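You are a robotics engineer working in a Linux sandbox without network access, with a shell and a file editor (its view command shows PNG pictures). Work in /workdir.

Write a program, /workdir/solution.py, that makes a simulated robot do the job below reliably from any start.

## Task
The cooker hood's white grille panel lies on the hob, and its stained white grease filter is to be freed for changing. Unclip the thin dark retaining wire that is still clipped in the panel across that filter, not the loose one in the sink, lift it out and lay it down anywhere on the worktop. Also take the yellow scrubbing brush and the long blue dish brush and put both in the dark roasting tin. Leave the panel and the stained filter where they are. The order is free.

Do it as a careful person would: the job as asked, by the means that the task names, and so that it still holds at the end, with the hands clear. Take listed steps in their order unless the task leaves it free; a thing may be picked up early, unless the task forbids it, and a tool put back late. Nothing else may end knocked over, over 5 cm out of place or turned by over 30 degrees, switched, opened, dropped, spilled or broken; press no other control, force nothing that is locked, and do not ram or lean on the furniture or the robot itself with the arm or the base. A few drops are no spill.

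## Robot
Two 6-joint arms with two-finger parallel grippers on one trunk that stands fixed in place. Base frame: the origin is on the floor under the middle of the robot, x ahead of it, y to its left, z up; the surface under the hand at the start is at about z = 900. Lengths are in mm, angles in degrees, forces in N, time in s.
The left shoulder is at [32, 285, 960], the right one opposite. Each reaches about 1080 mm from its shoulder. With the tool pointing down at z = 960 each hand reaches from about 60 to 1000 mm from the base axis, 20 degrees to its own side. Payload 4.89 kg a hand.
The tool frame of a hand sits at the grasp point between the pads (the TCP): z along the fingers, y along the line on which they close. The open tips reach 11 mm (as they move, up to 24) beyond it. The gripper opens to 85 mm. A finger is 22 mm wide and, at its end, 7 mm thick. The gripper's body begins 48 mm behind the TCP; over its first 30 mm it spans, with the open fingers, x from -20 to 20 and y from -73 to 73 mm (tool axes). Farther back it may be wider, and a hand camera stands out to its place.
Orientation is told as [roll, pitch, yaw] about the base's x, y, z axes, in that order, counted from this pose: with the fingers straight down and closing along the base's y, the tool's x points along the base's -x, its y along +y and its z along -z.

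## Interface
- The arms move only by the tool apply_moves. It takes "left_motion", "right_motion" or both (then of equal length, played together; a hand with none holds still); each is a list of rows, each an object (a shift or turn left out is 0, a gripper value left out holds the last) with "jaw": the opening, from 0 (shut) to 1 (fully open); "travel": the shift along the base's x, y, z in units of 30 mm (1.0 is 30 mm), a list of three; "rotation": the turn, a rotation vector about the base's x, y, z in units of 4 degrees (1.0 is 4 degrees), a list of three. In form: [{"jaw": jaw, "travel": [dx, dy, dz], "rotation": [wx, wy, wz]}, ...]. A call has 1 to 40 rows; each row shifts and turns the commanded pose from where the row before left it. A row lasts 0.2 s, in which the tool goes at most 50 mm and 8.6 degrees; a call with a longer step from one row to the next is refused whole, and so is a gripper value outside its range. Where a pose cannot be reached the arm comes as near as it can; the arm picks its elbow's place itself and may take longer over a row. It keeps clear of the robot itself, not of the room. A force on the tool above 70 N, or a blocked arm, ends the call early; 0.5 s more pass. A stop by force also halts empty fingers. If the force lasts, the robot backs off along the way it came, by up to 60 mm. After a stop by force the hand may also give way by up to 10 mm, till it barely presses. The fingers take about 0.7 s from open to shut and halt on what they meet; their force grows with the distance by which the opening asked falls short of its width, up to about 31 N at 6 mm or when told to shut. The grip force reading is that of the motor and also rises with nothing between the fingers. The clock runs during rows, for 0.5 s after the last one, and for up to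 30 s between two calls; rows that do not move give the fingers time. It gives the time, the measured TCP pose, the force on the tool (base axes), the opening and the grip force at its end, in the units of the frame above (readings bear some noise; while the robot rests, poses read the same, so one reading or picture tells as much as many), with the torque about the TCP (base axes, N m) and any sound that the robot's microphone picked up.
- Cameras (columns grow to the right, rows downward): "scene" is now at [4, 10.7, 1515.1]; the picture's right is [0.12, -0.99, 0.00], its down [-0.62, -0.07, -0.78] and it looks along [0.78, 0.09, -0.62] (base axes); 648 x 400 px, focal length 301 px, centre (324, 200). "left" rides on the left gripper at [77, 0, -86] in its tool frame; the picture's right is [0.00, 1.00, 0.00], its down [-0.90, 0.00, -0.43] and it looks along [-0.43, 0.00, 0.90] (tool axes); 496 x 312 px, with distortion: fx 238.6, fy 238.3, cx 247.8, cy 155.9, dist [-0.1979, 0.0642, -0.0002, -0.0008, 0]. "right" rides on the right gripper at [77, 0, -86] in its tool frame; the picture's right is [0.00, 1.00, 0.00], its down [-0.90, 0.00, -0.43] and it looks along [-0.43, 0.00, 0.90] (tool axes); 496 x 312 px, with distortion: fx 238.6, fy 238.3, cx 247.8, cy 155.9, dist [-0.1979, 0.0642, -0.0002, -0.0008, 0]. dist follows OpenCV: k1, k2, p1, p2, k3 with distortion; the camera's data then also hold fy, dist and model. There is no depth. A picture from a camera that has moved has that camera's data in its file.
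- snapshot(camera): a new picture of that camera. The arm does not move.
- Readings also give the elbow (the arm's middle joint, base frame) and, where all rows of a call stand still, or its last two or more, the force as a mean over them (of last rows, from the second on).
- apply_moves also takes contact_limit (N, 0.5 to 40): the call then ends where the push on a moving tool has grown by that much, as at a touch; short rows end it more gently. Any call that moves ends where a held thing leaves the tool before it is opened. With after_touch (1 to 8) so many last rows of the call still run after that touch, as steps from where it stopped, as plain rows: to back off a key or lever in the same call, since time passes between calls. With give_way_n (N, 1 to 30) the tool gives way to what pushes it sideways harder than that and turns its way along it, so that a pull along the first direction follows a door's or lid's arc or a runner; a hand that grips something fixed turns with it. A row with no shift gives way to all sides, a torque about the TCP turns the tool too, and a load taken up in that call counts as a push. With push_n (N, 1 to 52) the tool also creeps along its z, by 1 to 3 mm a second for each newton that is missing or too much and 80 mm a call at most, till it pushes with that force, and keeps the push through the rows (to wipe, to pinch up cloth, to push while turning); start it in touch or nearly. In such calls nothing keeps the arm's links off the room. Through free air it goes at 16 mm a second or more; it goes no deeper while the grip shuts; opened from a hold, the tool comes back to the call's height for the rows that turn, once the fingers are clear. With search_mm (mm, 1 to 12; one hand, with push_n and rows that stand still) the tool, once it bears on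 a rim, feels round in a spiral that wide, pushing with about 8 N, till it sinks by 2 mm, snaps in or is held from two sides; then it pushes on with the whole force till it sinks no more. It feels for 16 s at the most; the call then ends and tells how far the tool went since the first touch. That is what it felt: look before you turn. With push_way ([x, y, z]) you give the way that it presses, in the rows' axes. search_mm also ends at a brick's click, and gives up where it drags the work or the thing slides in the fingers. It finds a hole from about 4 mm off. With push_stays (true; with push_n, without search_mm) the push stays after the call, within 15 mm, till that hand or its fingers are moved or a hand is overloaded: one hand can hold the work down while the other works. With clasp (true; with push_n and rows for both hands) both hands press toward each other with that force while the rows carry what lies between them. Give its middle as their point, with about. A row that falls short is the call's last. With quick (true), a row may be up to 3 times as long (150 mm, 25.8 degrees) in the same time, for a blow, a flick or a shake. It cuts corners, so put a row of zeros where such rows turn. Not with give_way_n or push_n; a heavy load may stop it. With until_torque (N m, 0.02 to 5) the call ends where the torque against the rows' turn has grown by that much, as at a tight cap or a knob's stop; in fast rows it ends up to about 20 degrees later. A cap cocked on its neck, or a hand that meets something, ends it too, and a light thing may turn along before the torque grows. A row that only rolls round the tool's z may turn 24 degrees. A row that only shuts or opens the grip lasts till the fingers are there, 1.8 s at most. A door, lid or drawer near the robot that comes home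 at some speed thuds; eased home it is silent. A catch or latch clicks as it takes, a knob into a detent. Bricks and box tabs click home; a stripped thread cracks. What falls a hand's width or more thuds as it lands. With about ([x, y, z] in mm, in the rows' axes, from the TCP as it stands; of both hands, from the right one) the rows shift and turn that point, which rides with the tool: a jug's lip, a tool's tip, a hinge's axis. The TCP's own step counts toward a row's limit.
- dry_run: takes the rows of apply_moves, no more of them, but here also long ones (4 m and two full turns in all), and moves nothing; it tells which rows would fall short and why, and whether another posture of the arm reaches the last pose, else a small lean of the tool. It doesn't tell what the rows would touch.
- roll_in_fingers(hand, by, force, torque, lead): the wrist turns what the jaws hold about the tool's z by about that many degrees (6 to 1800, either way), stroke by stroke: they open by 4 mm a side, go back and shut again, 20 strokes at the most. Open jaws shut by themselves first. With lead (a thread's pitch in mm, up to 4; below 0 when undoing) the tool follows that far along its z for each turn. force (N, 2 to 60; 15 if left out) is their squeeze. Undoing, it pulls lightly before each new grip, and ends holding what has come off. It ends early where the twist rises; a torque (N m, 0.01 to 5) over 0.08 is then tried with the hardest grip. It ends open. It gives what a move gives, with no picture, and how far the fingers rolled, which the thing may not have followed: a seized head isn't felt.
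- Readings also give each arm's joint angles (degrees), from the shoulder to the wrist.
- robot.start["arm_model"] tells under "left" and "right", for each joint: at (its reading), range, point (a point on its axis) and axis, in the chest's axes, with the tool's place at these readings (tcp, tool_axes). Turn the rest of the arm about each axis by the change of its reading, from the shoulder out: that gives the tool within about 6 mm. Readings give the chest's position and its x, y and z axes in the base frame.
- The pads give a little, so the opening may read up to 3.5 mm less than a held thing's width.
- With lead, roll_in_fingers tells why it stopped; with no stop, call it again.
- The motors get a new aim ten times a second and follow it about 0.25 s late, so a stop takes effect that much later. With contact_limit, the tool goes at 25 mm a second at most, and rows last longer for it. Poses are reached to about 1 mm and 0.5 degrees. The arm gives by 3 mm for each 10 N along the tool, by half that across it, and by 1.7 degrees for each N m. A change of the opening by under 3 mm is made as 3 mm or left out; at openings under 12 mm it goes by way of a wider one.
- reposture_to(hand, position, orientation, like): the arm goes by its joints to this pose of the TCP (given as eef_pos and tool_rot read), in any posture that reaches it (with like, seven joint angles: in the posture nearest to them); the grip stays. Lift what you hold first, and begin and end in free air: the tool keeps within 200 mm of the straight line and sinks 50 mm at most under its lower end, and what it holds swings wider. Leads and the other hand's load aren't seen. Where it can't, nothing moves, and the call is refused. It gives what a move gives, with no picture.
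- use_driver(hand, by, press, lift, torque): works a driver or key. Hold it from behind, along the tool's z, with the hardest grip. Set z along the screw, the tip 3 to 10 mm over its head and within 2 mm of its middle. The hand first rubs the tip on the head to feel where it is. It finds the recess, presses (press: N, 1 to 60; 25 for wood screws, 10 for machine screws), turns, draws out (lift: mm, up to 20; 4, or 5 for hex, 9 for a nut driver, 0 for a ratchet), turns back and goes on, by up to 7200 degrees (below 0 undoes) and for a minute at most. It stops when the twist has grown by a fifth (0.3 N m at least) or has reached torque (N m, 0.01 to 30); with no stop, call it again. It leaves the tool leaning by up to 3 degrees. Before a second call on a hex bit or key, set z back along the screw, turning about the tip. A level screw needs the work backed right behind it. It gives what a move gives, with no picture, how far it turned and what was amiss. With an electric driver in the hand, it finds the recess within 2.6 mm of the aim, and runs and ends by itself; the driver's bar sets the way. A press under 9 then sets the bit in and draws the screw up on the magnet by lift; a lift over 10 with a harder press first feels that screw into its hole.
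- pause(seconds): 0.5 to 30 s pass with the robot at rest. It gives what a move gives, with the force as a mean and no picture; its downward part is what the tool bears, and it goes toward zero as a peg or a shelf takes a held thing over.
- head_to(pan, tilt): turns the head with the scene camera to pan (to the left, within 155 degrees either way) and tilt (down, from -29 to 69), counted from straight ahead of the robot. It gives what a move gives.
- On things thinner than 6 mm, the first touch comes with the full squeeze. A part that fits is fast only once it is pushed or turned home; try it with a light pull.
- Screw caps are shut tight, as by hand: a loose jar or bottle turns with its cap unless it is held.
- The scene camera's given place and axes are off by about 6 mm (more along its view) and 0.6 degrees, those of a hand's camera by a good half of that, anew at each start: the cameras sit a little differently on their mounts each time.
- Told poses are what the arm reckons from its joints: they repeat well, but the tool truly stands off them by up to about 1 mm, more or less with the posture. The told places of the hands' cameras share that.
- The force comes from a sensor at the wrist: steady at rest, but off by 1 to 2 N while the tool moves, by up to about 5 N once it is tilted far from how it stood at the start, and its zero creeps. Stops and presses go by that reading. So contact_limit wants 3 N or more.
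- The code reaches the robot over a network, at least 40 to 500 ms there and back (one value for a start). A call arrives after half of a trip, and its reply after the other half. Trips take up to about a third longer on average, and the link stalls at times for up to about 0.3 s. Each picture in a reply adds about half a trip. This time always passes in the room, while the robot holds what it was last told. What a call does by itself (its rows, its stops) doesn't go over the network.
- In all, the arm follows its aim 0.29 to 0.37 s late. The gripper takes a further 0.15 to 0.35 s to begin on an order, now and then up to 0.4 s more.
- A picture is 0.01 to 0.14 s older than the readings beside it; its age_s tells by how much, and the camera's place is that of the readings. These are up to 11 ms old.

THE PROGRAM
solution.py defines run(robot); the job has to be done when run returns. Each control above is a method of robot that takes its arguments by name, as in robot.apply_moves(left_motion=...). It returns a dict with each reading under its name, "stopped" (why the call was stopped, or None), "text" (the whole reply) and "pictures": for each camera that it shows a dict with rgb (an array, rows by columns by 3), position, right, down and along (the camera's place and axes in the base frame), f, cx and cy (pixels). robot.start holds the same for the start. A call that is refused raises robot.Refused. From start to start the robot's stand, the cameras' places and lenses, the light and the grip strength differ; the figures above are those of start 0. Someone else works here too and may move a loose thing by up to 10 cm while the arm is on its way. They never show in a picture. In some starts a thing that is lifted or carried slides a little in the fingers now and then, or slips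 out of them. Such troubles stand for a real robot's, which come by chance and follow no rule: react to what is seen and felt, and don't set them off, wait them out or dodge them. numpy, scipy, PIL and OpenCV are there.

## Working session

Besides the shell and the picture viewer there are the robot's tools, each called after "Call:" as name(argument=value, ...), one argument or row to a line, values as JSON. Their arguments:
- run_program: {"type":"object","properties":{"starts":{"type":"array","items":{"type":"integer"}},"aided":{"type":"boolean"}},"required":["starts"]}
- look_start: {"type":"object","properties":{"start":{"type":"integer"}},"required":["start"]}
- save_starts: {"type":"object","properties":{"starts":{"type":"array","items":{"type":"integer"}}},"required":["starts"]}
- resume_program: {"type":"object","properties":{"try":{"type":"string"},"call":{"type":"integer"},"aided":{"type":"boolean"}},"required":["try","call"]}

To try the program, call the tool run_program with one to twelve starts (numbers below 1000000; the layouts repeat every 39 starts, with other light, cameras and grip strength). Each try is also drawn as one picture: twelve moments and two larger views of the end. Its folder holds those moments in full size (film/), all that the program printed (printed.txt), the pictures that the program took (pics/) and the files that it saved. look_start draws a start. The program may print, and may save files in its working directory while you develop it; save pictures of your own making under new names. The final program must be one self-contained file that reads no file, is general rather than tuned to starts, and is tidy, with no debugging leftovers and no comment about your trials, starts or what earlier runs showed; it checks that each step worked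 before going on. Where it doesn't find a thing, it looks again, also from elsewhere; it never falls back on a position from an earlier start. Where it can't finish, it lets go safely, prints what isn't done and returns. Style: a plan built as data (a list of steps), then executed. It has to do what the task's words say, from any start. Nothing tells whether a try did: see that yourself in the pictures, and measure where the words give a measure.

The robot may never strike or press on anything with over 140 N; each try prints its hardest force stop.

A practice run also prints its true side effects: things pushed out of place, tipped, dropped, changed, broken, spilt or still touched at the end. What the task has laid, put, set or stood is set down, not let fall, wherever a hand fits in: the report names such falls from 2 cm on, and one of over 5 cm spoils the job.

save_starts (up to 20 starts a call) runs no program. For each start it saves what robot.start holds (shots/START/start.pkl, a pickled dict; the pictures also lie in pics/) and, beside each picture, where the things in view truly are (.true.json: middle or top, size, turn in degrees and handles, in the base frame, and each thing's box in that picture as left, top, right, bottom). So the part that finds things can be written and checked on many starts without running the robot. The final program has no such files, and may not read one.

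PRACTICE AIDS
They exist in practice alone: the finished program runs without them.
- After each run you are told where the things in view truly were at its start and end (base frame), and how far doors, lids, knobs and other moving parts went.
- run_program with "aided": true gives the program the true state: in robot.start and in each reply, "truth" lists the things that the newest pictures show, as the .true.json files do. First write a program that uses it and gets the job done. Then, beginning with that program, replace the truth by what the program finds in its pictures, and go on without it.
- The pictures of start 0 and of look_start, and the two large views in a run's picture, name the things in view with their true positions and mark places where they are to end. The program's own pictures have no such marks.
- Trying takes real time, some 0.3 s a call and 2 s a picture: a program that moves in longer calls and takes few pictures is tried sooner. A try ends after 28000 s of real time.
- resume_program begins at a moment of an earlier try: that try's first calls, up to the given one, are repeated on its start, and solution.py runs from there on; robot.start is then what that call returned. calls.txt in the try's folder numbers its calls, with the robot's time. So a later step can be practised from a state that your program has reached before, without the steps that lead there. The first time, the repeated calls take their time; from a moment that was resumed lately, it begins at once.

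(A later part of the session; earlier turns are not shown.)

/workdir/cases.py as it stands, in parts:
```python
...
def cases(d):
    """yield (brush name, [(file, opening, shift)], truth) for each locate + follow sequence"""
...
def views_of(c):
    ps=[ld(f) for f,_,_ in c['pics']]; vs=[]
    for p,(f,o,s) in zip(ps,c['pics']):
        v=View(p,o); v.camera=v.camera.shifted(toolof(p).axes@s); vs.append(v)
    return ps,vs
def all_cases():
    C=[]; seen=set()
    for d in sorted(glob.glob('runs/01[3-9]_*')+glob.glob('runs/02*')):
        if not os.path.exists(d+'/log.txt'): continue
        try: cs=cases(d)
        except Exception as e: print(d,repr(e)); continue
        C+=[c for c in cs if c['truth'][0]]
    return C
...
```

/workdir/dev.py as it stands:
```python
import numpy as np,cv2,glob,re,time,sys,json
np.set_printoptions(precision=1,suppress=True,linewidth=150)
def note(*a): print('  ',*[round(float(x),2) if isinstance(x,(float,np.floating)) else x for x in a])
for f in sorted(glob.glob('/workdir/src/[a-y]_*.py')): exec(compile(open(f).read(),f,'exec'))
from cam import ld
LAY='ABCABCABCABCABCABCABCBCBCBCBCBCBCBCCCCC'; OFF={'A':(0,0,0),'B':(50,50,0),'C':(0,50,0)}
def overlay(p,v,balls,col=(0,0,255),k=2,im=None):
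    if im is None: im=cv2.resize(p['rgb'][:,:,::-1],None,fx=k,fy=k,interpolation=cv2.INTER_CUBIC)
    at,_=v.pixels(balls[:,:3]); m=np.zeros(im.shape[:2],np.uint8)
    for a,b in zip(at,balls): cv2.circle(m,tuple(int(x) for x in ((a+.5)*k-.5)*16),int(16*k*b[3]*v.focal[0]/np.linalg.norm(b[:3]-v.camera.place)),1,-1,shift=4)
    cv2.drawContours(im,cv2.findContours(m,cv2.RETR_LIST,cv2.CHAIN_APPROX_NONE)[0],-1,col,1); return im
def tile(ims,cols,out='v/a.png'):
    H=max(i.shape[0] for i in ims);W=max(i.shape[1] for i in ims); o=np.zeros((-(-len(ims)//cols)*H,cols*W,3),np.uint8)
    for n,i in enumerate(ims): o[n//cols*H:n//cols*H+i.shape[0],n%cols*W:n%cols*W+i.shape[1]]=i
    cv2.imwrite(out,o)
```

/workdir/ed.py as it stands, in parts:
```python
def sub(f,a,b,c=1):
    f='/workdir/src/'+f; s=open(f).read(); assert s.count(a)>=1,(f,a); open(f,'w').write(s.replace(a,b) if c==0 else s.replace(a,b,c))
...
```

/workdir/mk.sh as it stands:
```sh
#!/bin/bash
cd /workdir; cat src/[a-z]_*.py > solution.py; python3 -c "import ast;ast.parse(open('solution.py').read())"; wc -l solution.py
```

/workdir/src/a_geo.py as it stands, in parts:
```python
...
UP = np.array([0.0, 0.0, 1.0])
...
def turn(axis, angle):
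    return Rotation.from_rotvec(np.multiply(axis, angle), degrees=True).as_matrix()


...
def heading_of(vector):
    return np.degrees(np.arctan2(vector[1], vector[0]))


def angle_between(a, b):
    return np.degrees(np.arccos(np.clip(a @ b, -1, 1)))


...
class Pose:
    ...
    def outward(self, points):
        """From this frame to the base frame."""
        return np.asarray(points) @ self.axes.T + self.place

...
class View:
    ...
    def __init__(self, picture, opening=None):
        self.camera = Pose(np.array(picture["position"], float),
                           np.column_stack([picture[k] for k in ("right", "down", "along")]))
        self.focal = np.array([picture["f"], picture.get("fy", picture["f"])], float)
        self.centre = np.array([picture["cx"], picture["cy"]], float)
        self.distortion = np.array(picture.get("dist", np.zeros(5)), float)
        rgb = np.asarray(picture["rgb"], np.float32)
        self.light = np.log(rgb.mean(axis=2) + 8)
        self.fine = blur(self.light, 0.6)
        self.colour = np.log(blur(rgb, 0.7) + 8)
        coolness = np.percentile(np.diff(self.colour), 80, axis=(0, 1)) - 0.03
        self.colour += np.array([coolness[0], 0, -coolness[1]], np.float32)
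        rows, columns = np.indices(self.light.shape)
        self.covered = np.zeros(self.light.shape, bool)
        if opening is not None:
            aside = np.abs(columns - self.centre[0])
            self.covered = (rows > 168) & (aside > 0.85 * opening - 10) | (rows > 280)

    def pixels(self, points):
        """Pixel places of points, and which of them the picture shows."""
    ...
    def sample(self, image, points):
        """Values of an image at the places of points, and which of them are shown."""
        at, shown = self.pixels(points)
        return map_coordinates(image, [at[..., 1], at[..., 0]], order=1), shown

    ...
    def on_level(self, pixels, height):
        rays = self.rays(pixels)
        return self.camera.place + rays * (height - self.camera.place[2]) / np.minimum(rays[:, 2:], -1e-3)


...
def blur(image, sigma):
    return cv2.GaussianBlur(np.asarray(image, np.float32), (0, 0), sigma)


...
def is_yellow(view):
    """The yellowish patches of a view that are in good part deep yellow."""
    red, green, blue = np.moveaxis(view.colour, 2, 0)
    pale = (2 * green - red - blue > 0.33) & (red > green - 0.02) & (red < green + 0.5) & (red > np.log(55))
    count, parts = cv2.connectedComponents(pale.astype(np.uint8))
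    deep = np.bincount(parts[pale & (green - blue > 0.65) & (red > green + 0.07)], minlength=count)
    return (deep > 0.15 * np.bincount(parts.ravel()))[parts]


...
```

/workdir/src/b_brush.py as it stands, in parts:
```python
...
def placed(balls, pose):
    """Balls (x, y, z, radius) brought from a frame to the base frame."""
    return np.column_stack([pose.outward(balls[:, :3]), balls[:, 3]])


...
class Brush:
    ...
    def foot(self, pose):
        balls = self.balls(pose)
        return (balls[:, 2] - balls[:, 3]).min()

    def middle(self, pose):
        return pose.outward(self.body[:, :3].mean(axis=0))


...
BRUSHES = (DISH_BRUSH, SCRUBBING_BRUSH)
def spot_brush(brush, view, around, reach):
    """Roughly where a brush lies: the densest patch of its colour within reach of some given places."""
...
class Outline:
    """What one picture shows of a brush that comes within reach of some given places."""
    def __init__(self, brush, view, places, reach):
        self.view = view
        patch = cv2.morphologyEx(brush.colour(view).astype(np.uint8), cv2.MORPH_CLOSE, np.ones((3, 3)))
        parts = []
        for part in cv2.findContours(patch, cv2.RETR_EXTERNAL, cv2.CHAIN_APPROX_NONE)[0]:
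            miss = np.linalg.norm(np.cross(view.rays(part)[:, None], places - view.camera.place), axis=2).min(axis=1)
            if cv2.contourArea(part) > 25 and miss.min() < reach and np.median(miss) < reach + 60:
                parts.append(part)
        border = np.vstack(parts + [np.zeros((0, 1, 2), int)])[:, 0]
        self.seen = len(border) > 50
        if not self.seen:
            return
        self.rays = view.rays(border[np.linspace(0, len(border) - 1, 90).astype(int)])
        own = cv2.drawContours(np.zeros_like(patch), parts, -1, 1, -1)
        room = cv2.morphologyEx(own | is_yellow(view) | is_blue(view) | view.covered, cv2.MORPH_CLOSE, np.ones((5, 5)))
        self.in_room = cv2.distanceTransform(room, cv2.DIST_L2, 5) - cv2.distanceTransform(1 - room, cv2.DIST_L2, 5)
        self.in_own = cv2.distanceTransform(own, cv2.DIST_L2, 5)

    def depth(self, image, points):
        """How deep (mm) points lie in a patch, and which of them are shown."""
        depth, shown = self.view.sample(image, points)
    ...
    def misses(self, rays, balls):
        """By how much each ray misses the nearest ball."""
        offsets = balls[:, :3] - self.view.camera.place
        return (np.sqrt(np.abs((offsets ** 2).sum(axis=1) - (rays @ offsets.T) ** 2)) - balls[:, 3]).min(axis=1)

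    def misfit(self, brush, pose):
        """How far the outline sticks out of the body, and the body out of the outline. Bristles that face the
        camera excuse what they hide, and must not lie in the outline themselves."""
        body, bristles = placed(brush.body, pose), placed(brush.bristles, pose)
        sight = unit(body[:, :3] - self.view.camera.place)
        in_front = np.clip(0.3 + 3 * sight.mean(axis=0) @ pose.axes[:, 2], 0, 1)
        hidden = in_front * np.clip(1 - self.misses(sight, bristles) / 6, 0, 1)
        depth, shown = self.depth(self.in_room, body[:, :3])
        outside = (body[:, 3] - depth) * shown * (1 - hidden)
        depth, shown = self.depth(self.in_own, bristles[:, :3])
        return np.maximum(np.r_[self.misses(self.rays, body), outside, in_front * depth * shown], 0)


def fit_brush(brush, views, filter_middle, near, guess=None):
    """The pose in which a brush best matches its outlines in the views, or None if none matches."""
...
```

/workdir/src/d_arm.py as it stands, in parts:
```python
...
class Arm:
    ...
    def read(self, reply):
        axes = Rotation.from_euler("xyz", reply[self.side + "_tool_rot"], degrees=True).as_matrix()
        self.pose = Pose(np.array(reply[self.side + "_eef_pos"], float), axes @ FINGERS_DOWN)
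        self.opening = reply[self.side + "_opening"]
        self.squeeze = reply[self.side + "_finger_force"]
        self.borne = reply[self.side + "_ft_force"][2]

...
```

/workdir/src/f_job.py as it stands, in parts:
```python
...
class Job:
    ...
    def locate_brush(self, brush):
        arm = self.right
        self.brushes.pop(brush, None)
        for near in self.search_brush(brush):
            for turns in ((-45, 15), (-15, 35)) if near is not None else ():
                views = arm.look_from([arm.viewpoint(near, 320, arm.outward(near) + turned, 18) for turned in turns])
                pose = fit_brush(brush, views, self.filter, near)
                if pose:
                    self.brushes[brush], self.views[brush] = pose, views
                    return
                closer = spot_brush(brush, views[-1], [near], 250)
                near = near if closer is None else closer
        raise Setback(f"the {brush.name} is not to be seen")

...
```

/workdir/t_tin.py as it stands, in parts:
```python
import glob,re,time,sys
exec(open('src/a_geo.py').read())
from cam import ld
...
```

```bash
cd /workdir && cat > t_rough.py <<'EOF'
import sys
exec(open('cases.py').read().split("if __name__")[0])
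def note(*a): pass
C=all_cases(); BR={b.name:b for b in BRUSHES}
ims=[]
for i in (145,147,288,168,199,285):
    c=C[i]; ps,vs=views_of(c)
    for p,v in list(zip(ps,vs))[:2]:
        at,_=v.pixels(np.array([c['truth'][0][0]])); x,y=at[0].astype(int)
        x=np.clip(x,90,406); y=np.clip(y,70,242)
        r=np.sqrt(blur((v.fine-blur(v.fine,2))**2,2))
        a=p['rgb'][y-70:y+70,x-90:x+90,::-1]; b=cv2.applyColorMap(np.clip(r/0.3*255,0,255).astype(np.uint8),cv2.COLORMAP_JET)[y-70:y+70,x-90:x+90]
        ims+= [cv2.resize(q,None,fx=1.7,fy=1.7,interpolation=cv2.INTER_CUBIC) for q in (a,b)]
tile(ims,4)
EOF
python3 t_rough.py
```

```text
(no output)
```

View /workdir/v/a.png

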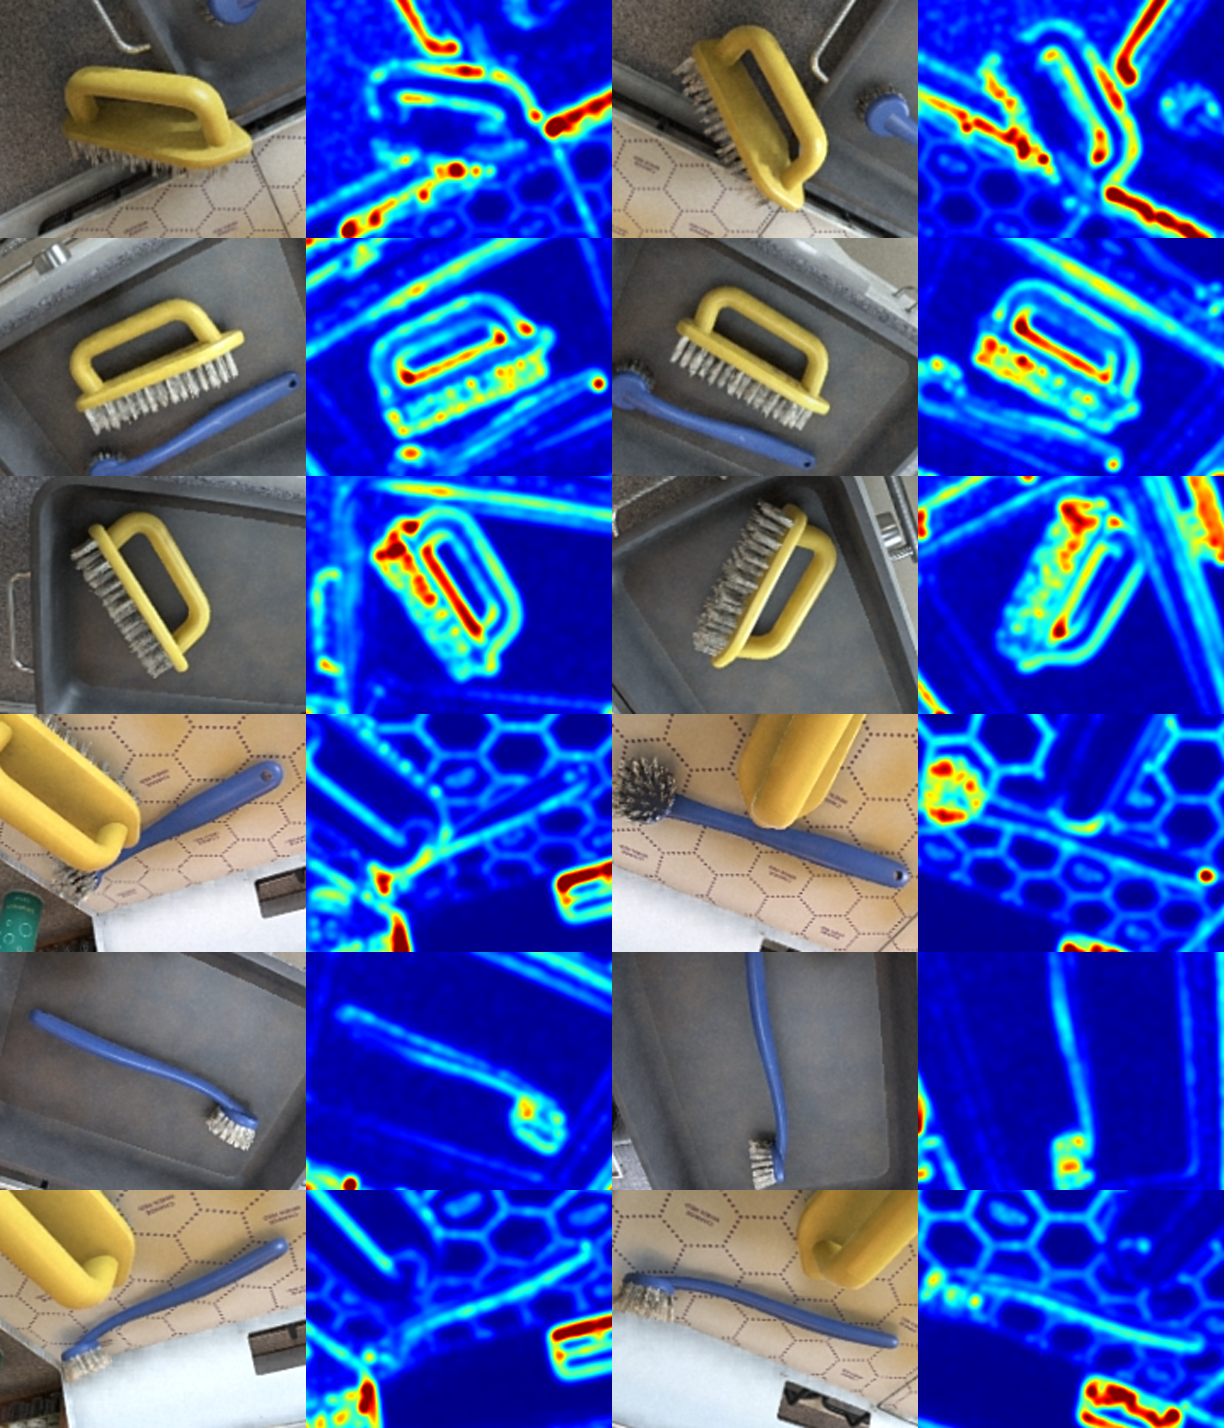

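```bash
cd /workdir && nproc && cp -r src src_v3 && cat > t_all.py <<'EOF'
import os
os.environ['OMP_NUM_THREADS']='1'; os.environ['OPENBLAS_NUM_THREADS']='1'
import sys,pickle
exec(open('cases.py').read().split("if __name__")[0])
cv2.setNumThreads(1)
from multiprocessing import Pool
W=[]
def note(*a):
    if a[0]=='fit': W.append(a[2])
BR={b.name:b for b in BRUSHES}
C=all_cases()
seen={}
for i,c in enumerate(C):
    t=c['truth'][0]; k=(c['name'],t[0][2]//3,t[2]//4,round(t[0][0]/40),round(t[0][1]/40),c['run'])
    seen.setdefault(k,[]).append(i)
sel=sorted(v[0] for v in seen.values())
# unaided runs: a brush seen in the tin stands upright there; on the filter too
for d in sorted(glob.glob('runs/025_*')):
    for c in cases(d):
        c['truth']=[None]; C.append(c); sel.append(len(C)-1)
def one(i):
    c=C[i]; br=BR[c['name']]; ps,vs=views_of(c); t=c['truth'][0]
    flt=np.array([881,-53,950.])+OFF[LAY[int(c['run'].split('start')[1])%39]]
    if t: near=np.array([t[0][0]+15,t[0][1]-10,975.])
    else:
        near=spot_brush(br,vs[0],[vs[0].on_level([[248,110]],975)[0]],150)
        if near is None: return i,None,0
    pose=fit_brush(br,vs[:2],flt,near)
    return i,pose and (br.middle(pose),angle_between(pose.axes[:,2],UP),br.foot(pose),heading_of(pose.axes[:,0])),W[-1] if W else 0
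if __name__=='__main__':
    R=Pool(int(os.environ.get('N',4))).map(one,sel,4)
    bad=0
    for i,r,w in R:
        c=C[i]; t=c['truth'][0]
        if r is None: flag=True
        elif t: flag=np.linalg.norm((r[0]-t[0])[:2])>22 or abs(r[0][2]-t[0][2])>16 or abs(r[1]-t[2])>22
        else: flag=r[1]>25
        if flag:
            bad+=1; print(i,c['run'][5:],c['name'][:5],t,'|',r and (r[0],round(r[1]),round(r[2]),round(r[3])),round(w,2))
    print(len(R),'cases',bad,'flagged; worst mean',np.mean([w for _,r,w in R if r]),'max',np.max([w for _,r,w in R if r]))
EOF
time N=$(nproc) python3 t_all.py | cut -c1-170
```

```text
2
1 013_start0 scrub ([837.0, -170.0, 991.0], 0.0, 0) | None 0.2
77 018_start12 dish  ([573.0, 138.0, 924.0], -91.0, 3) | (array([569.7, 133.7, 941.7]), 12, 909, 89) 0.54
103 018_start16 scrub ([506.0, 202.0, 946.0], 90.0, 0) | (array([ 470.5,  192. , 1015.9]), 167, 970, 87) 0.44
199 020_start26 dish  ([510.0, 199.0, 920.0], 79.0, 100) | (array([507.3, 204.8, 924.2]), 134, 912, -99) 0.35
207 021_start26 dish  ([950.0, -120.0, 965.0], -76.0, 99) | (array([ 948.8, -126.2,  964.1]), 142, 950, 99) 0.23
209 021_start26 dish  ([558.0, 200.0, 921.0], -86.0, 100) | (array([553.9, 192.7, 924.5]), 135, 908, 89) 0.26
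345 024_start31 dish  ([604.0, 191.0, 921.0], -77.0, 96) | (array([604.7, 185.2, 915.8]), 141, 901, 99) 0.34
418 025_start111 scrub None | (array([ 483.9,  181.9, 1005.5]), 156, 956, -85) 0.53
419 025_start111 scrub None | (array([ 484.5,  181.4, 1003.3]), 157, 954, -85) 0.72
421 025_start111 scrub None | (array([ 482.5,  182.6, 1008.9]), 156, 959, -85) 0.52
423 025_start111 scrub None | (array([497. , 188.2, 978.1]), 149, 936, -85) 0.51
425 025_start111 scrub None | (array([ 482.7,  181.7, 1007.8]), 157, 959, -85) 0.5
256 cases 12 flagged; worst mean 0.3471889263135828 max 0.947817940058365
real	1m18.703s
user	2m29.052s
sys	0m2.873s
```

```bash
cd /workdir && cat > e1.py <<'EOF'
from ed import *
sub('b_brush.py','''        self.in_own = cv2.distanceTransform(own, cv2.DIST_L2, 5)
''','''        self.in_own = cv2.distanceTransform(own, cv2.DIST_L2, 5)
        roughness = np.sqrt(blur((view.fine - blur(view.fine, 2)) ** 2, 2))
        self.plain = blur(np.clip(2 - roughness / 0.03, 0, 1) * (1 - room), 1.5)
''')
sub('b_brush.py','''        """How far the outline sticks out of the body, and the body out of the outline. Bristles that face the
        camera excuse what they hide, and must not lie in the outline themselves."""''','''        """How far the outline sticks out of the body, and the body out of the outline. Bristles that face the
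        camera excuse what they hide; they must lie neither in the outline nor where the picture is plain."""''')
sub('b_brush.py','''        return np.maximum(np.r_[self.misses(self.rays, body), outside, in_front * depth * shown], 0)''','''        amiss = (in_front * depth + 8 * self.view.sample(self.plain, bristles[:, :3])[0]) * shown
        return np.maximum(np.r_[self.misses(self.rays, body), outside, amiss], 0)''')
EOF
cat ed.py; python3 e1.py; time N=2 python3 t_all.py | cut -c1-170
```

```text
def sub(f,a,b,c=1):
    f='/workdir/src/'+f; s=open(f).read(); assert s.count(a)>=1,(f,a); open(f,'w').write(s.replace(a,b) if c==0 else s.replace(a,b,c))
def cut(f,a,b,new):
    f='/workdir/src/'+f; s=open(f).read(); i=s.index(a); j=s.index(b,i) if b else len(s); open(f,'w').write(s[:i]+new+s[j:])
1 013_start0 scrub ([837.0, -170.0, 991.0], 0.0, 0) | None 0.44
77 018_start12 dish  ([573.0, 138.0, 924.0], -91.0, 3) | (array([569.7, 133.7, 941.7]), 12, 909, 89) 0.54
199 020_start26 dish  ([510.0, 199.0, 920.0], 79.0, 100) | (array([507.3, 204.8, 924.2]), 134, 912, -99) 0.35
209 021_start26 dish  ([558.0, 200.0, 921.0], -86.0, 100) | (array([553.8, 192.6, 924.6]), 135, 908, 89) 0.26
345 024_start31 dish  ([604.0, 191.0, 921.0], -77.0, 96) | (array([604.7, 185.1, 915.8]), 141, 901, 99) 0.34
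419 025_start111 scrub None | (array([493.7, 190.7, 967.6]), 177, 927, 89) 0.89
421 025_start111 scrub None | (array([491.4, 191.7, 971. ]), 169, 924, 93) 0.81
423 025_start111 scrub None | (array([499.3, 190.4, 970.5]), 151, 928, -85) 0.75
425 025_start111 scrub None | (array([504.9, 194.5, 956.6]), 144, 919, 88) 0.71
256 cases 9 flagged; worst mean 0.3547727981294492 max 0.9426421645315876
real	1m30.944s
user	2m54.524s
sys	0m3.131s
```

```bash
cd /workdir && cat > t_one.py <<'EOF'
import sys
exec(open('cases.py').read().split("if __name__")[0])
BR={b.name:b for b in BRUSHES}
d=sys.argv[1]; c=cases(d)[int(sys.argv[2])]
br=BR[c['name']]; ps,vs=views_of(c)
flt=np.array([881,-53,950.])+OFF[LAY[int(c['run'].split('start')[1])%39]]
near=np.array([495,195,975.])
g=Pose(np.array([508,198,903.]),turn(UP,88))
ims=[]
for guess in (g,Pose(g.place,turn(UP,-92)),None):
    pose=fit_brush(br,vs,flt,near,guess)
    O=[Outline(br,v,near[None],130) for v in vs]
    for o in O:
        m=o.misfit(br,pose); n=len(br.body); print(m[:90].mean().round(2),m[90:90+n].mean().round(2),m[90+n:].mean().round(2),'cauchy',(2*np.log1p((m/2)**2)).sum().round(1))
    for p,v in zip(ps,vs):
        q=dict(p); q['rgb']=p['rgb'].copy(); q['rgb'][br.colour(v)]//=2
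        im=overlay(q,v,placed(br.bristles,pose),(0,255,0),3,overlay(q,v,placed(br.body,pose),k=3))
        ims.append(im[130:560,480:1080])
tile(ims,2)
EOF
python3 t_one.py runs/025_start111 5
```

```text
   fit scrubbing brush 1.63 [500.9 195.6 950. ] [-26.2  -5.9  89.9] 898.72Traceback (most recent call last):
  File "/workdir/t_one.py", line 14, in <module>
    m=o.misfit(br,pose); n=len(br.body); print(m[:90].mean().round(2),m[90:90+n].mean().round(2),m[90+n:].mean().round(2),'cauchy',(2*np.log1p((m/2)**2)).sum().round(1))
  File "/workdir/src/b_brush.py", line 128, in misfit
    body, bristles = placed(brush.body, pose), placed(brush.bristles, pose)
                     ~~~~~~^^^^^^^^^^^^^^^^^^
  File "/workdir/src/b_brush.py", line 7, in placed
    return np.column_stack([pose.outward(balls[:, :3]), balls[:, 3]])
                            ^^^^^^^^^^^^
AttributeError: 'NoneType' object has no attribute 'outward'
```

View /workdir/v/a.png

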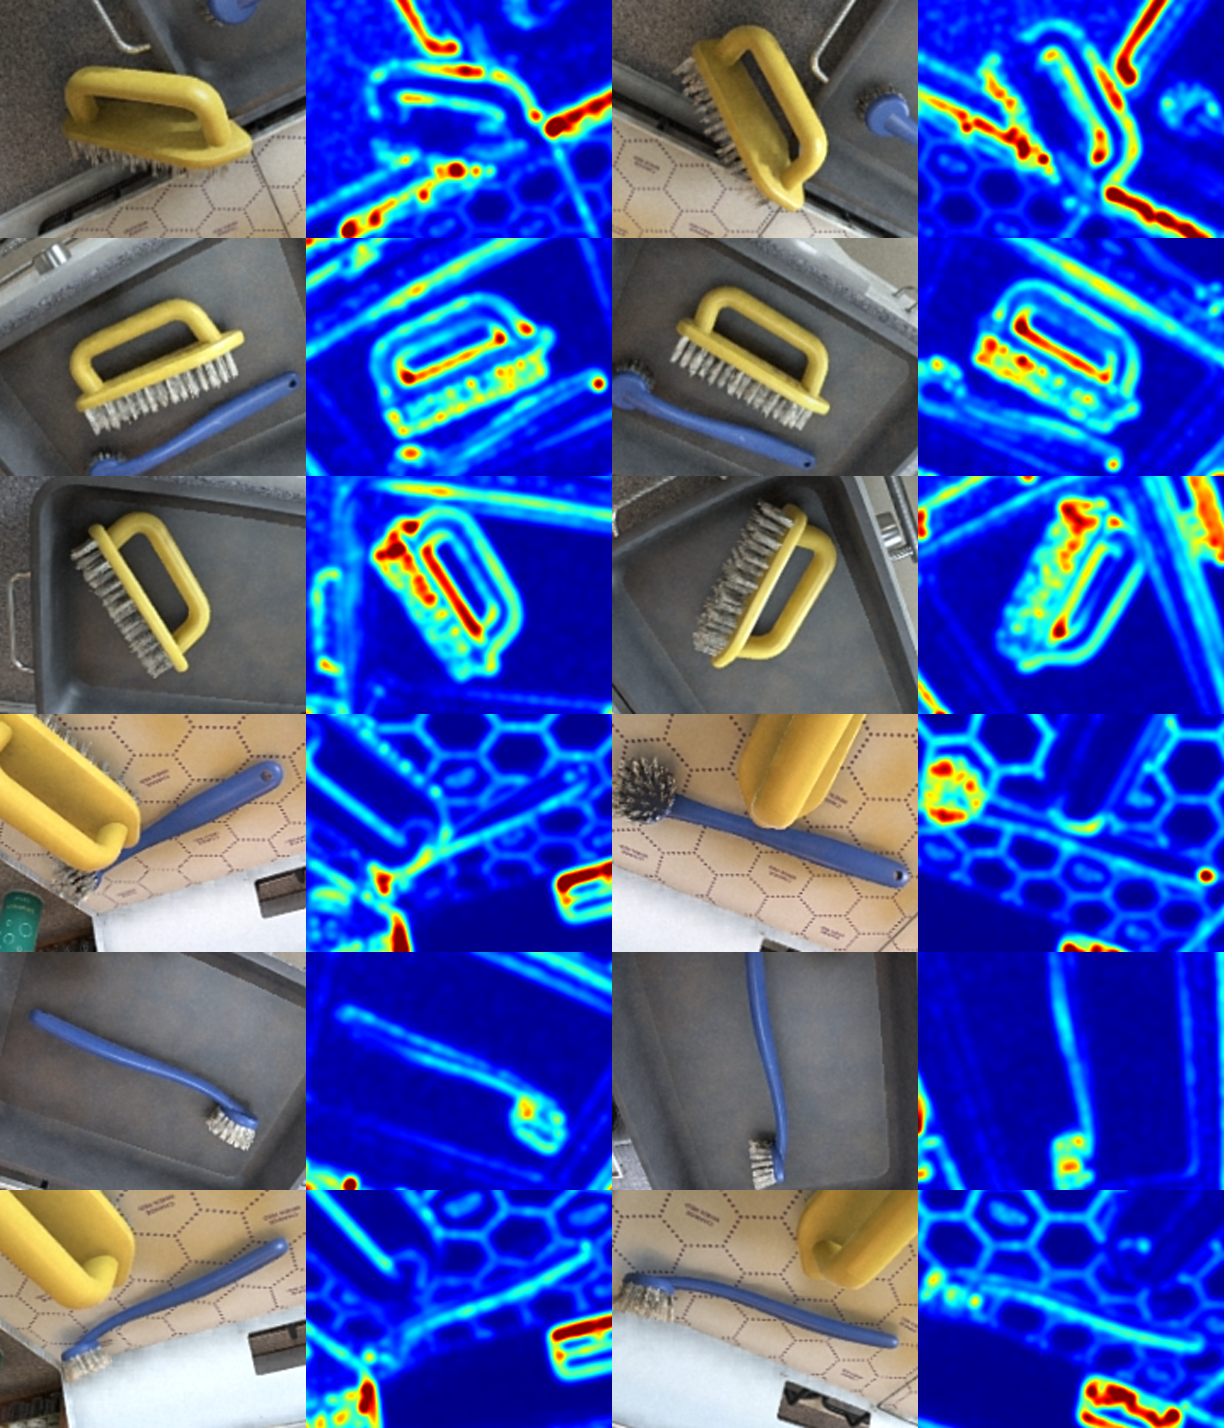

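```bash
cd /workdir && cat > t_one.py <<'EOF'
import sys
exec(open('cases.py').read().split("if __name__")[0])
BR={b.name:b for b in BRUSHES}
d=sys.argv[1]; C=cases(d); ims=[]
for n in sys.argv[2:]:
    c=C[int(n)]
    br=BR[c['name']]; ps,vs=views_of(c)
    for p,v in zip(ps,vs):
        m=br.colour(v); ys,xs=np.nonzero(m); x,y=int(np.median(xs)),int(np.median(ys)); x=np.clip(x,70,426); y=np.clip(y,65,247)
        a=p['rgb'][:,:,::-1]; b=a.copy(); b[m]//=3
        ims+=[cv2.resize(q[y-65:y+65,x-70:x+70],None,fx=2.2,fy=2.2,interpolation=cv2.INTER_NEAREST) for q in (a,b)]
        sel=np.zeros_like(m); sel[y-25:y+25,x-25:x+25]=1; sel&=~m&(p['rgb'][...,0]>230)
        if sel.any(): print(sel.sum(),p['rgb'][sel].mean(0),np.round(v.colour[sel].mean(0)*100),np.round((v.colour-np.log(blur(p['rgb'].astype(np.float32),.7)+8))[0,0]*100))
tile(ims,4)
EOF
python3 t_one.py runs/025_start111 4 5 13
```

```text
106 [254.7 248.3 165.4] [551. 554. 515.] [-6.  0.  1.]
22 [245.9 219.3 139.1] [547. 541. 499.] [-6.  0.  1.]
397 [254.4 252.1 144.2] [552. 556. 502.] [-5.  0.  1.]
9 [239.4 207.8 131.9] [545. 537. 494.] [-6.  0.  1.]
74 [251.3 224.2 154. ] [550. 544. 509.] [-6.  0.  1.]
1 [237. 201. 128.] [543. 533. 490.] [-6.  0.  1.]
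```

View /workdir/v/a.png

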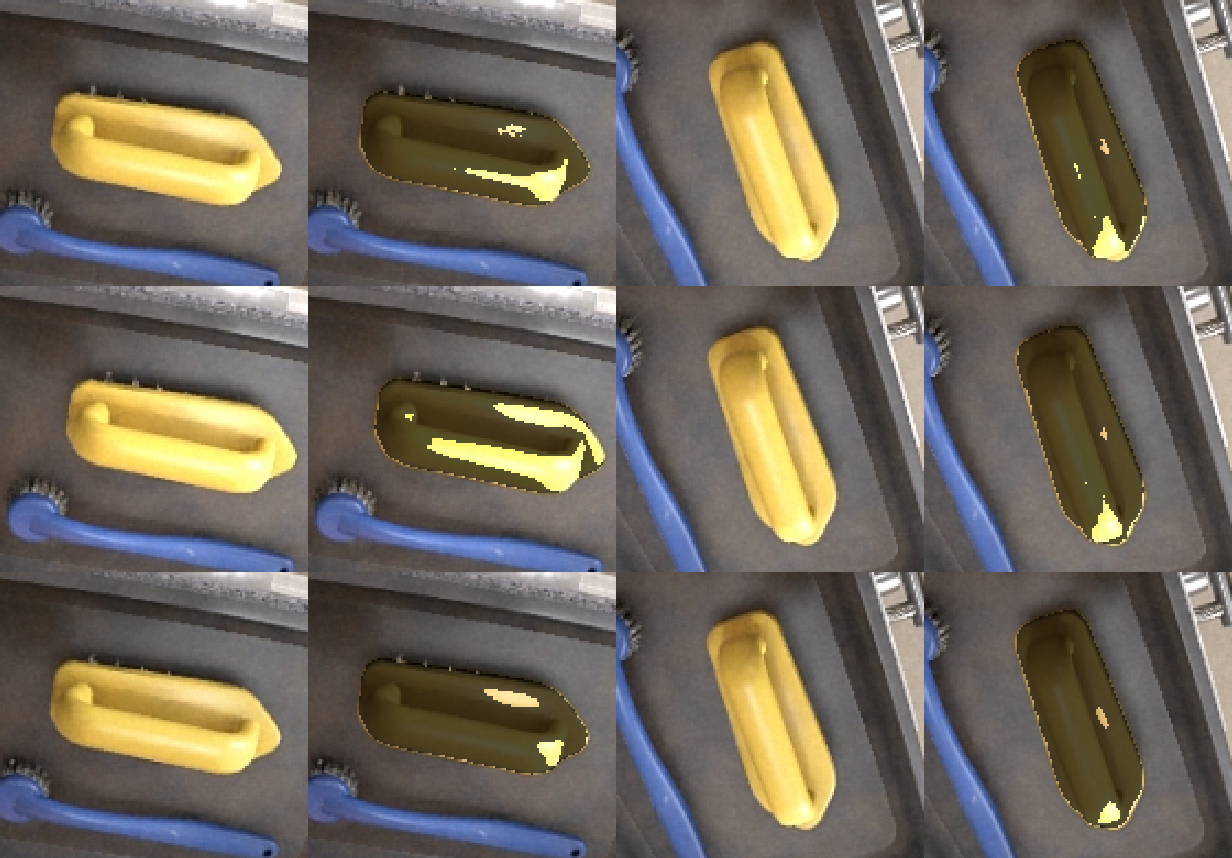

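```bash
cd /workdir && cat > e1.py <<'EOF'
from ed import *
sub('a_geo.py','''        rows, columns = np.indices(self.light.shape)
''','''        self.glaring = rgb[..., 0] > 245
        rows, columns = np.indices(self.light.shape)
''')
sub('a_geo.py','''    red, green, blue = np.moveaxis(view.colour, 2, 0)
    pale =''','''    red, green, blue = np.moveaxis(view.colour, 2, 0)
    red = np.where(view.glaring, np.maximum(red, green + 0.08), red)
    pale =''')
sub('a_geo.py','''    """The yellowish patches of a view that are in good part deep yellow."""''','''    """The yellowish patches of a view that are in good part deep yellow. In a glare, red reads too low."""''')
EOF
python3 e1.py; cat > t_deep.py <<'EOF'
exec(open('cases.py').read().split("if __name__")[0])
def note(*a): pass
rows=[]
for d in sorted(glob.glob('runs/01[89]_*')+glob.glob('runs/025_*')):
    for c in cases(d):
        ps,vs=views_of(c)
        for (f,_,_),view in list(zip(c['pics'],vs))[:2]:
            red, green, blue = np.moveaxis(view.colour, 2, 0)
            red = np.where(view.glaring, np.maximum(red, green + 0.08), red)
            pale = (2 * green - red - blue > 0.33) & (red > green - 0.02) & (red < green + 0.5) & (red > np.log(55))
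            count, parts = cv2.connectedComponents(pale.astype(np.uint8))
            deep = np.bincount(parts[pale & (green - blue > 0.65) & (red > green + 0.07)], minlength=count)
            n=np.bincount(parts.ravel())
            for k in range(1,count):
                if n[k]>400: rows.append((deep[k]/n[k],n[k],view.glaring[parts==k].mean(),f))
rows.sort()
print(np.histogram([r[0] for r in rows],[0,.01,.03,.06,.1,.15,.2,.3,.4,.5,.7,1.01]))
for r in rows:
    if 0.02<r[0]<0.5: print(round(r[0],2),r[1],round(r[2],2),r[3])
print(sorted(rows,key=lambda r:-r[1])[:5])
EOF
python3 t_deep.py | head -60;  N=2 python3 t_all.py | cut -c1-170
```

```text
(array([ 67,   0,   0,   0,   0,   0,   0,   0,  27, 108, 261]), array([0. , 0. , 0. , 0.1, 0.1, 0.1, 0.2, 0.3, 0.4, 0.5, 0.7, 1. ]))
0.44 3501 0.22 runs/025_start100/pics/086_right.png
0.44 3441 0.55 runs/025_start111/pics/109_right.png
0.45 3389 0.56 runs/025_start111/pics/137_right.png
0.45 3427 0.49 runs/025_start111/pics/095_right.png
0.46 3458 0.32 runs/025_start111/pics/150_right.png
0.46 3425 0.12 runs/025_start106/pics/088_right.png
0.47 3664 0.38 runs/025_start108/pics/087_right.png
0.47 3960 0.0 runs/018_start16/pics/086_right.png
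0.47 3559 0.02 runs/025_start104/pics/087_right.png
0.47 3610 0.0 runs/018_start16/pics/080_right.png
0.48 3459 0.2 runs/025_start111/pics/123_right.png
0.48 3746 0.09 runs/019_start24/pics/102_right.png
0.48 3287 0.56 runs/025_start111/pics/102_right.png
0.49 3309 0.52 runs/025_start111/pics/116_right.png
0.49 3344 0.44 runs/025_start111/pics/088_right.png
0.49 3361 0.18 runs/025_start106/pics/082_right.png
0.49 3426 0.35 runs/025_start105/pics/087_right.png
0.49 3338 0.48 runs/025_start111/pics/130_right.png
0.49 3376 0.45 runs/025_start111/pics/082_right.png
0.49 3994 0.0 runs/019_start20/pics/115_right.png
0.49 4411 0.0 runs/019_start20/pics/113_right.png
0.49 3515 0.08 runs/025_start104/pics/081_right.png
0.5 3648 0.53 runs/019_start21/pics/112_right.png
0.5 3494 0.02 runs/025_start107/pics/086_right.png
0.5 3480 0.0 runs/025_start100/pics/080_right.png
0.5 3606 0.21 runs/025_start101/pics/089_right.png
0.5 3338 0.27 runs/025_start111/pics/144_right.png
[(np.float64(0.8874572705758612), np.int64(7606), np.float64(0.0), 'runs/025_start107/pics/016_right.png'), (np.float64(0.9166213275299239), np.int64(7352), np.float64(0.04515778019586507), 'runs/019_start19/pics/044_right.png'), (np.float64(0.8955118221718816), np.int64(7063), np.float64(0.0), 'runs/025_start103/pics/016_right.png'), (np.float64(0.9008466063997704), np.int64(6969), np.float64(0.0), 'runs/018_start13/pics/016_right.png'), (np.float64(0.8756111590451539), np.int64(6954), np.float64(0.0004314063848144953), 'runs/018_start11/pics/016_right.png')]
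1 013_start0 scrub ([837.0, -170.0, 991.0], 0.0, 0) | None 0.44
53 015_start5 scrub ([465.0, 201.0, 946.0], 90.0, 0) | (array([453.6, 200.2, 965.3]), 27, 913, 89) 0.46
77 018_start12 dish  ([573.0, 138.0, 924.0], -91.0, 3) | (array([569.7, 133.7, 941.7]), 12, 909, 89) 0.54
199 020_start26 dish  ([510.0, 199.0, 920.0], 79.0, 100) | (array([507.3, 204.8, 924.2]), 134, 912, -99) 0.35
209 021_start26 dish  ([558.0, 200.0, 921.0], -86.0, 100) | (array([553.8, 192.6, 924.6]), 135, 908, 89) 0.26
281 022_start35 scrub ([433.0, 116.0, 946.0], -84.0, 0) | (array([426.4, 108.2, 954.2]), 24, 899, -81) 0.43
345 024_start31 dish  ([604.0, 191.0, 921.0], -77.0, 96) | (array([604.7, 185.1, 915.8]), 141, 901, 99) 0.34
256 cases 7 flagged; worst mean 0.3542481418916863 max 0.9426421645315876
```

```bash
cd /workdir && cat > e1.py <<'EOF'
from ed import *
sub('f_job.py','arm.outward(near) + turned, 18)','arm.outward(near) + turned, 28)')
EOF
python3 e1.py; cat scen.py mk_test.py sm.sh; ls runs | grep -E "^02[2-4]"
```

```text
_run2=run
def run(robot):
    name=min(SCEN.items(),key=lambda kv:abs(kv[0]-robot.start['left_eef_pos'][0]))[1]; print('SCENARIO',name)
    fired=[]
    def hook(step,fn,brush=None):
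        def new(job,*a):
            if not fired and (brush is None or a[0] is brush):
                fired.append(1); note('SCENARIO',name); return fn(job,*a)
            return step(job,*a)
        new.__name__=step.__name__
        for i,t in enumerate(PLAN): PLAN[i]=Task(t.goal,t.is_done,tuple(new if s is step else s for s in t.steps),t.things)
    def drop(arm):
        arm.holding=False; arm.set_opening(70); arm.send([{'jaw':.8}]*5); arm.move(arm.within_reach(arm.pose.shifted(60*UP))); raise Setback('test drop')
    def put(shift,yaw=0,roll=0,up=90):
        def fn(job,brush):
            arm=job.right; p=arm.pose; lengthwise=p.bearing(job.held).axes[:,0]
            R=turn(UP,yaw)@turn(lengthwise,roll)
            a=arm.within_reach(p.shifted(up*UP)); arm.move(a,step=15)
            arm.move(Pose(np.r_[p.place[:2]+shift[:2],a.place[2]],R@p.axes),step=20)
            arm.move(Pose(p.place+shift,R@p.axes),step=5,feel=5)
            drop(arm)
        return fn
    def stale(shift,yaw=0):
        def fn(job,brush):
            P=job.brushes[brush]; V=list(job.views[brush])
            Job.reach_for_brush(job,brush); Job.grip_brush(job,brush)
            with suppress(Setback): put(shift,yaw,up=70)(job,brush)
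            job.brushes[brush]=P; job.views[brush]=V; note('STALE')
            Job.reach_for_brush(job,brush)
        return fn
    def wire_drop(way):
        def fn(job):
            arm=job.left; p=arm.pose
            arm.move(p.shifted(14*UP),step=1.5)
            for d,yaw in way: arm.move(Pose(p.place+d,turn(UP,yaw)@p.axes),step=14)
            drop(arm)
        return fn
    def tin_move(shift,yaw):
        def fn(job,brush):
            arm=job.left; t=job.tin; s=np.sign(t.axes[1,0])
            g=Pose(t.outward([s*163,0,TIN_HEIGHT-4]),tool_axes(heading_of(s*t.axes[:,0])-90))
            arm.travel(g.shifted(70*UP),50); arm.move(g,step=8,feel=8); arm.set_opening(0)
            e=Pose(t.place+shift,turn(UP,yaw)@t.axes)
            arm.move(arm.pose.carried(t,e),step=6); arm.set_opening(45); arm.move(arm.pose.shifted(90*UP)); arm.rest()
            Job.set_brush_down(job,brush) if False else None
        return fn
    D,S=DISH_BRUSH,SCRUBBING_BRUSH; A=np.array
    if name=='dish_side': hook(Job.carry_brush,put(A([-90,190,0]),-40,55),D)
    if name=='dish_side2': hook(Job.carry_brush,put(A([-130,-70,20]),-70,-50,110),D)
    if name=='dish_edge': hook(Job.carry_brush,put(A([-240,120,70]),0,0),D)
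    if name=='dish_rim': hook(Job.carry_brush,put(A([-320,210,30]),0,0),D)
    if name=='dish_worktop': hook(Job.carry_brush,put(A([-380,60,0]),-30,0),D)
    if name=='scrub_side': hook(Job.carry_brush,put(A([-20,60,10]),20,55,60),S)
    if name=='scrub_side2': hook(Job.carry_brush,put(A([0,0,10]),-30,-55,60),S)
    if name=='scrub_edge': hook(Job.carry_brush,put(A([-170,60,45]),30,0,45),S)
    if name=='scrub_rim': hook(Job.carry_brush,put(A([-270,180,45]),60,0,45),S)
    if name=='scrub_stale': hook(Job.reach_for_brush,stale(A([-40,70,-6]),20),S)
    if name=='scrub_stale2': hook(Job.reach_for_brush,stale(A([0,-18,-6])),S)
    if name=='dish_stale': hook(Job.reach_for_brush,stale(A([60,-10,-30]),-10),D)
    if name=='wire_low': hook(Job.unclip_wire,wire_drop([(A([0,0,40]),0)]))
    if name=='wire_top': hook(Job.unclip_wire,wire_drop([(A([0,0,185]),0)]))
    if name=='wire_way': hook(Job.unclip_wire,wire_drop([(A([0,0,185]),0),(A([-130,130,210]),30)]))
    if name=='wire_far': hook(Job.unclip_wire,wire_drop([(A([0,0,185]),0),(A([-200,280,210]),70)]))
    if name.startswith('tin'):
        mv=tin_move(*{'tin1':(A([0,90,0]),0),'tin2':(A([-25,-80,0]),8),'tin3':(A([10,70,0]),-10)}[name])
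        def fn(job,brush):
            hv=job.head_view; n=[]
            def hv2():
                v=hv()
                if not n: n.append(1); mv(job,brush)
                return v
            job.head_view=hv2; Job.carry_brush(job,brush)
        hook(Job.carry_brush,fn,S if name=='tin3' else D)
    _run2(robot)
import sys,pickle,subprocess
# usage: mk_test.py start:scenario ...
m={}
for a in sys.argv[1:]:
    s,n=a.split(':'); m[round(pickle.load(open(f'shots/{s}/start.pkl','rb'))['left_eef_pos'][0],1)]=n
subprocess.run('./mk.sh')
open('solution.py','a').write(f'\nSCEN={m}\n'+open('scen.py').read())
#!/bin/bash
# summary of a run log
for d in "$@"; do echo "== $d"; grep -E "TRUE|fit |PRINT|wire |grip |place|spot|miss|side|head error|TIN|stopped|heard|Trace|Error" $d/log.txt | sed -E 's/\.0([],\)])/\1/g; s/ l\[[^]]*\]//; s/stopped in row ([0-9]+) \((left|right) hand\): the force on the tool chan.*/TOUCH\1/; s/\[[0-9]+, [0-9]+, [0-9]+, [0-9]+[0-9, ]*\]//; s/^ +//' | cut -c1-${W:-190}; done
022_start27
022_start28
022_start29
022_start30
022_start31
022_start32
022_start33
022_start34
022_start35
023_start31
023_start32
023_start33
023_start36
023_start37
023_start38
024_start31
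```

```bash
cd /workdir && python3 mk_test.py 0:wire_way 1:wire_way 2:wire_far 3:scrub_rim 4:dish_edge 5:tin2
```

```text
1396 solution.py
```

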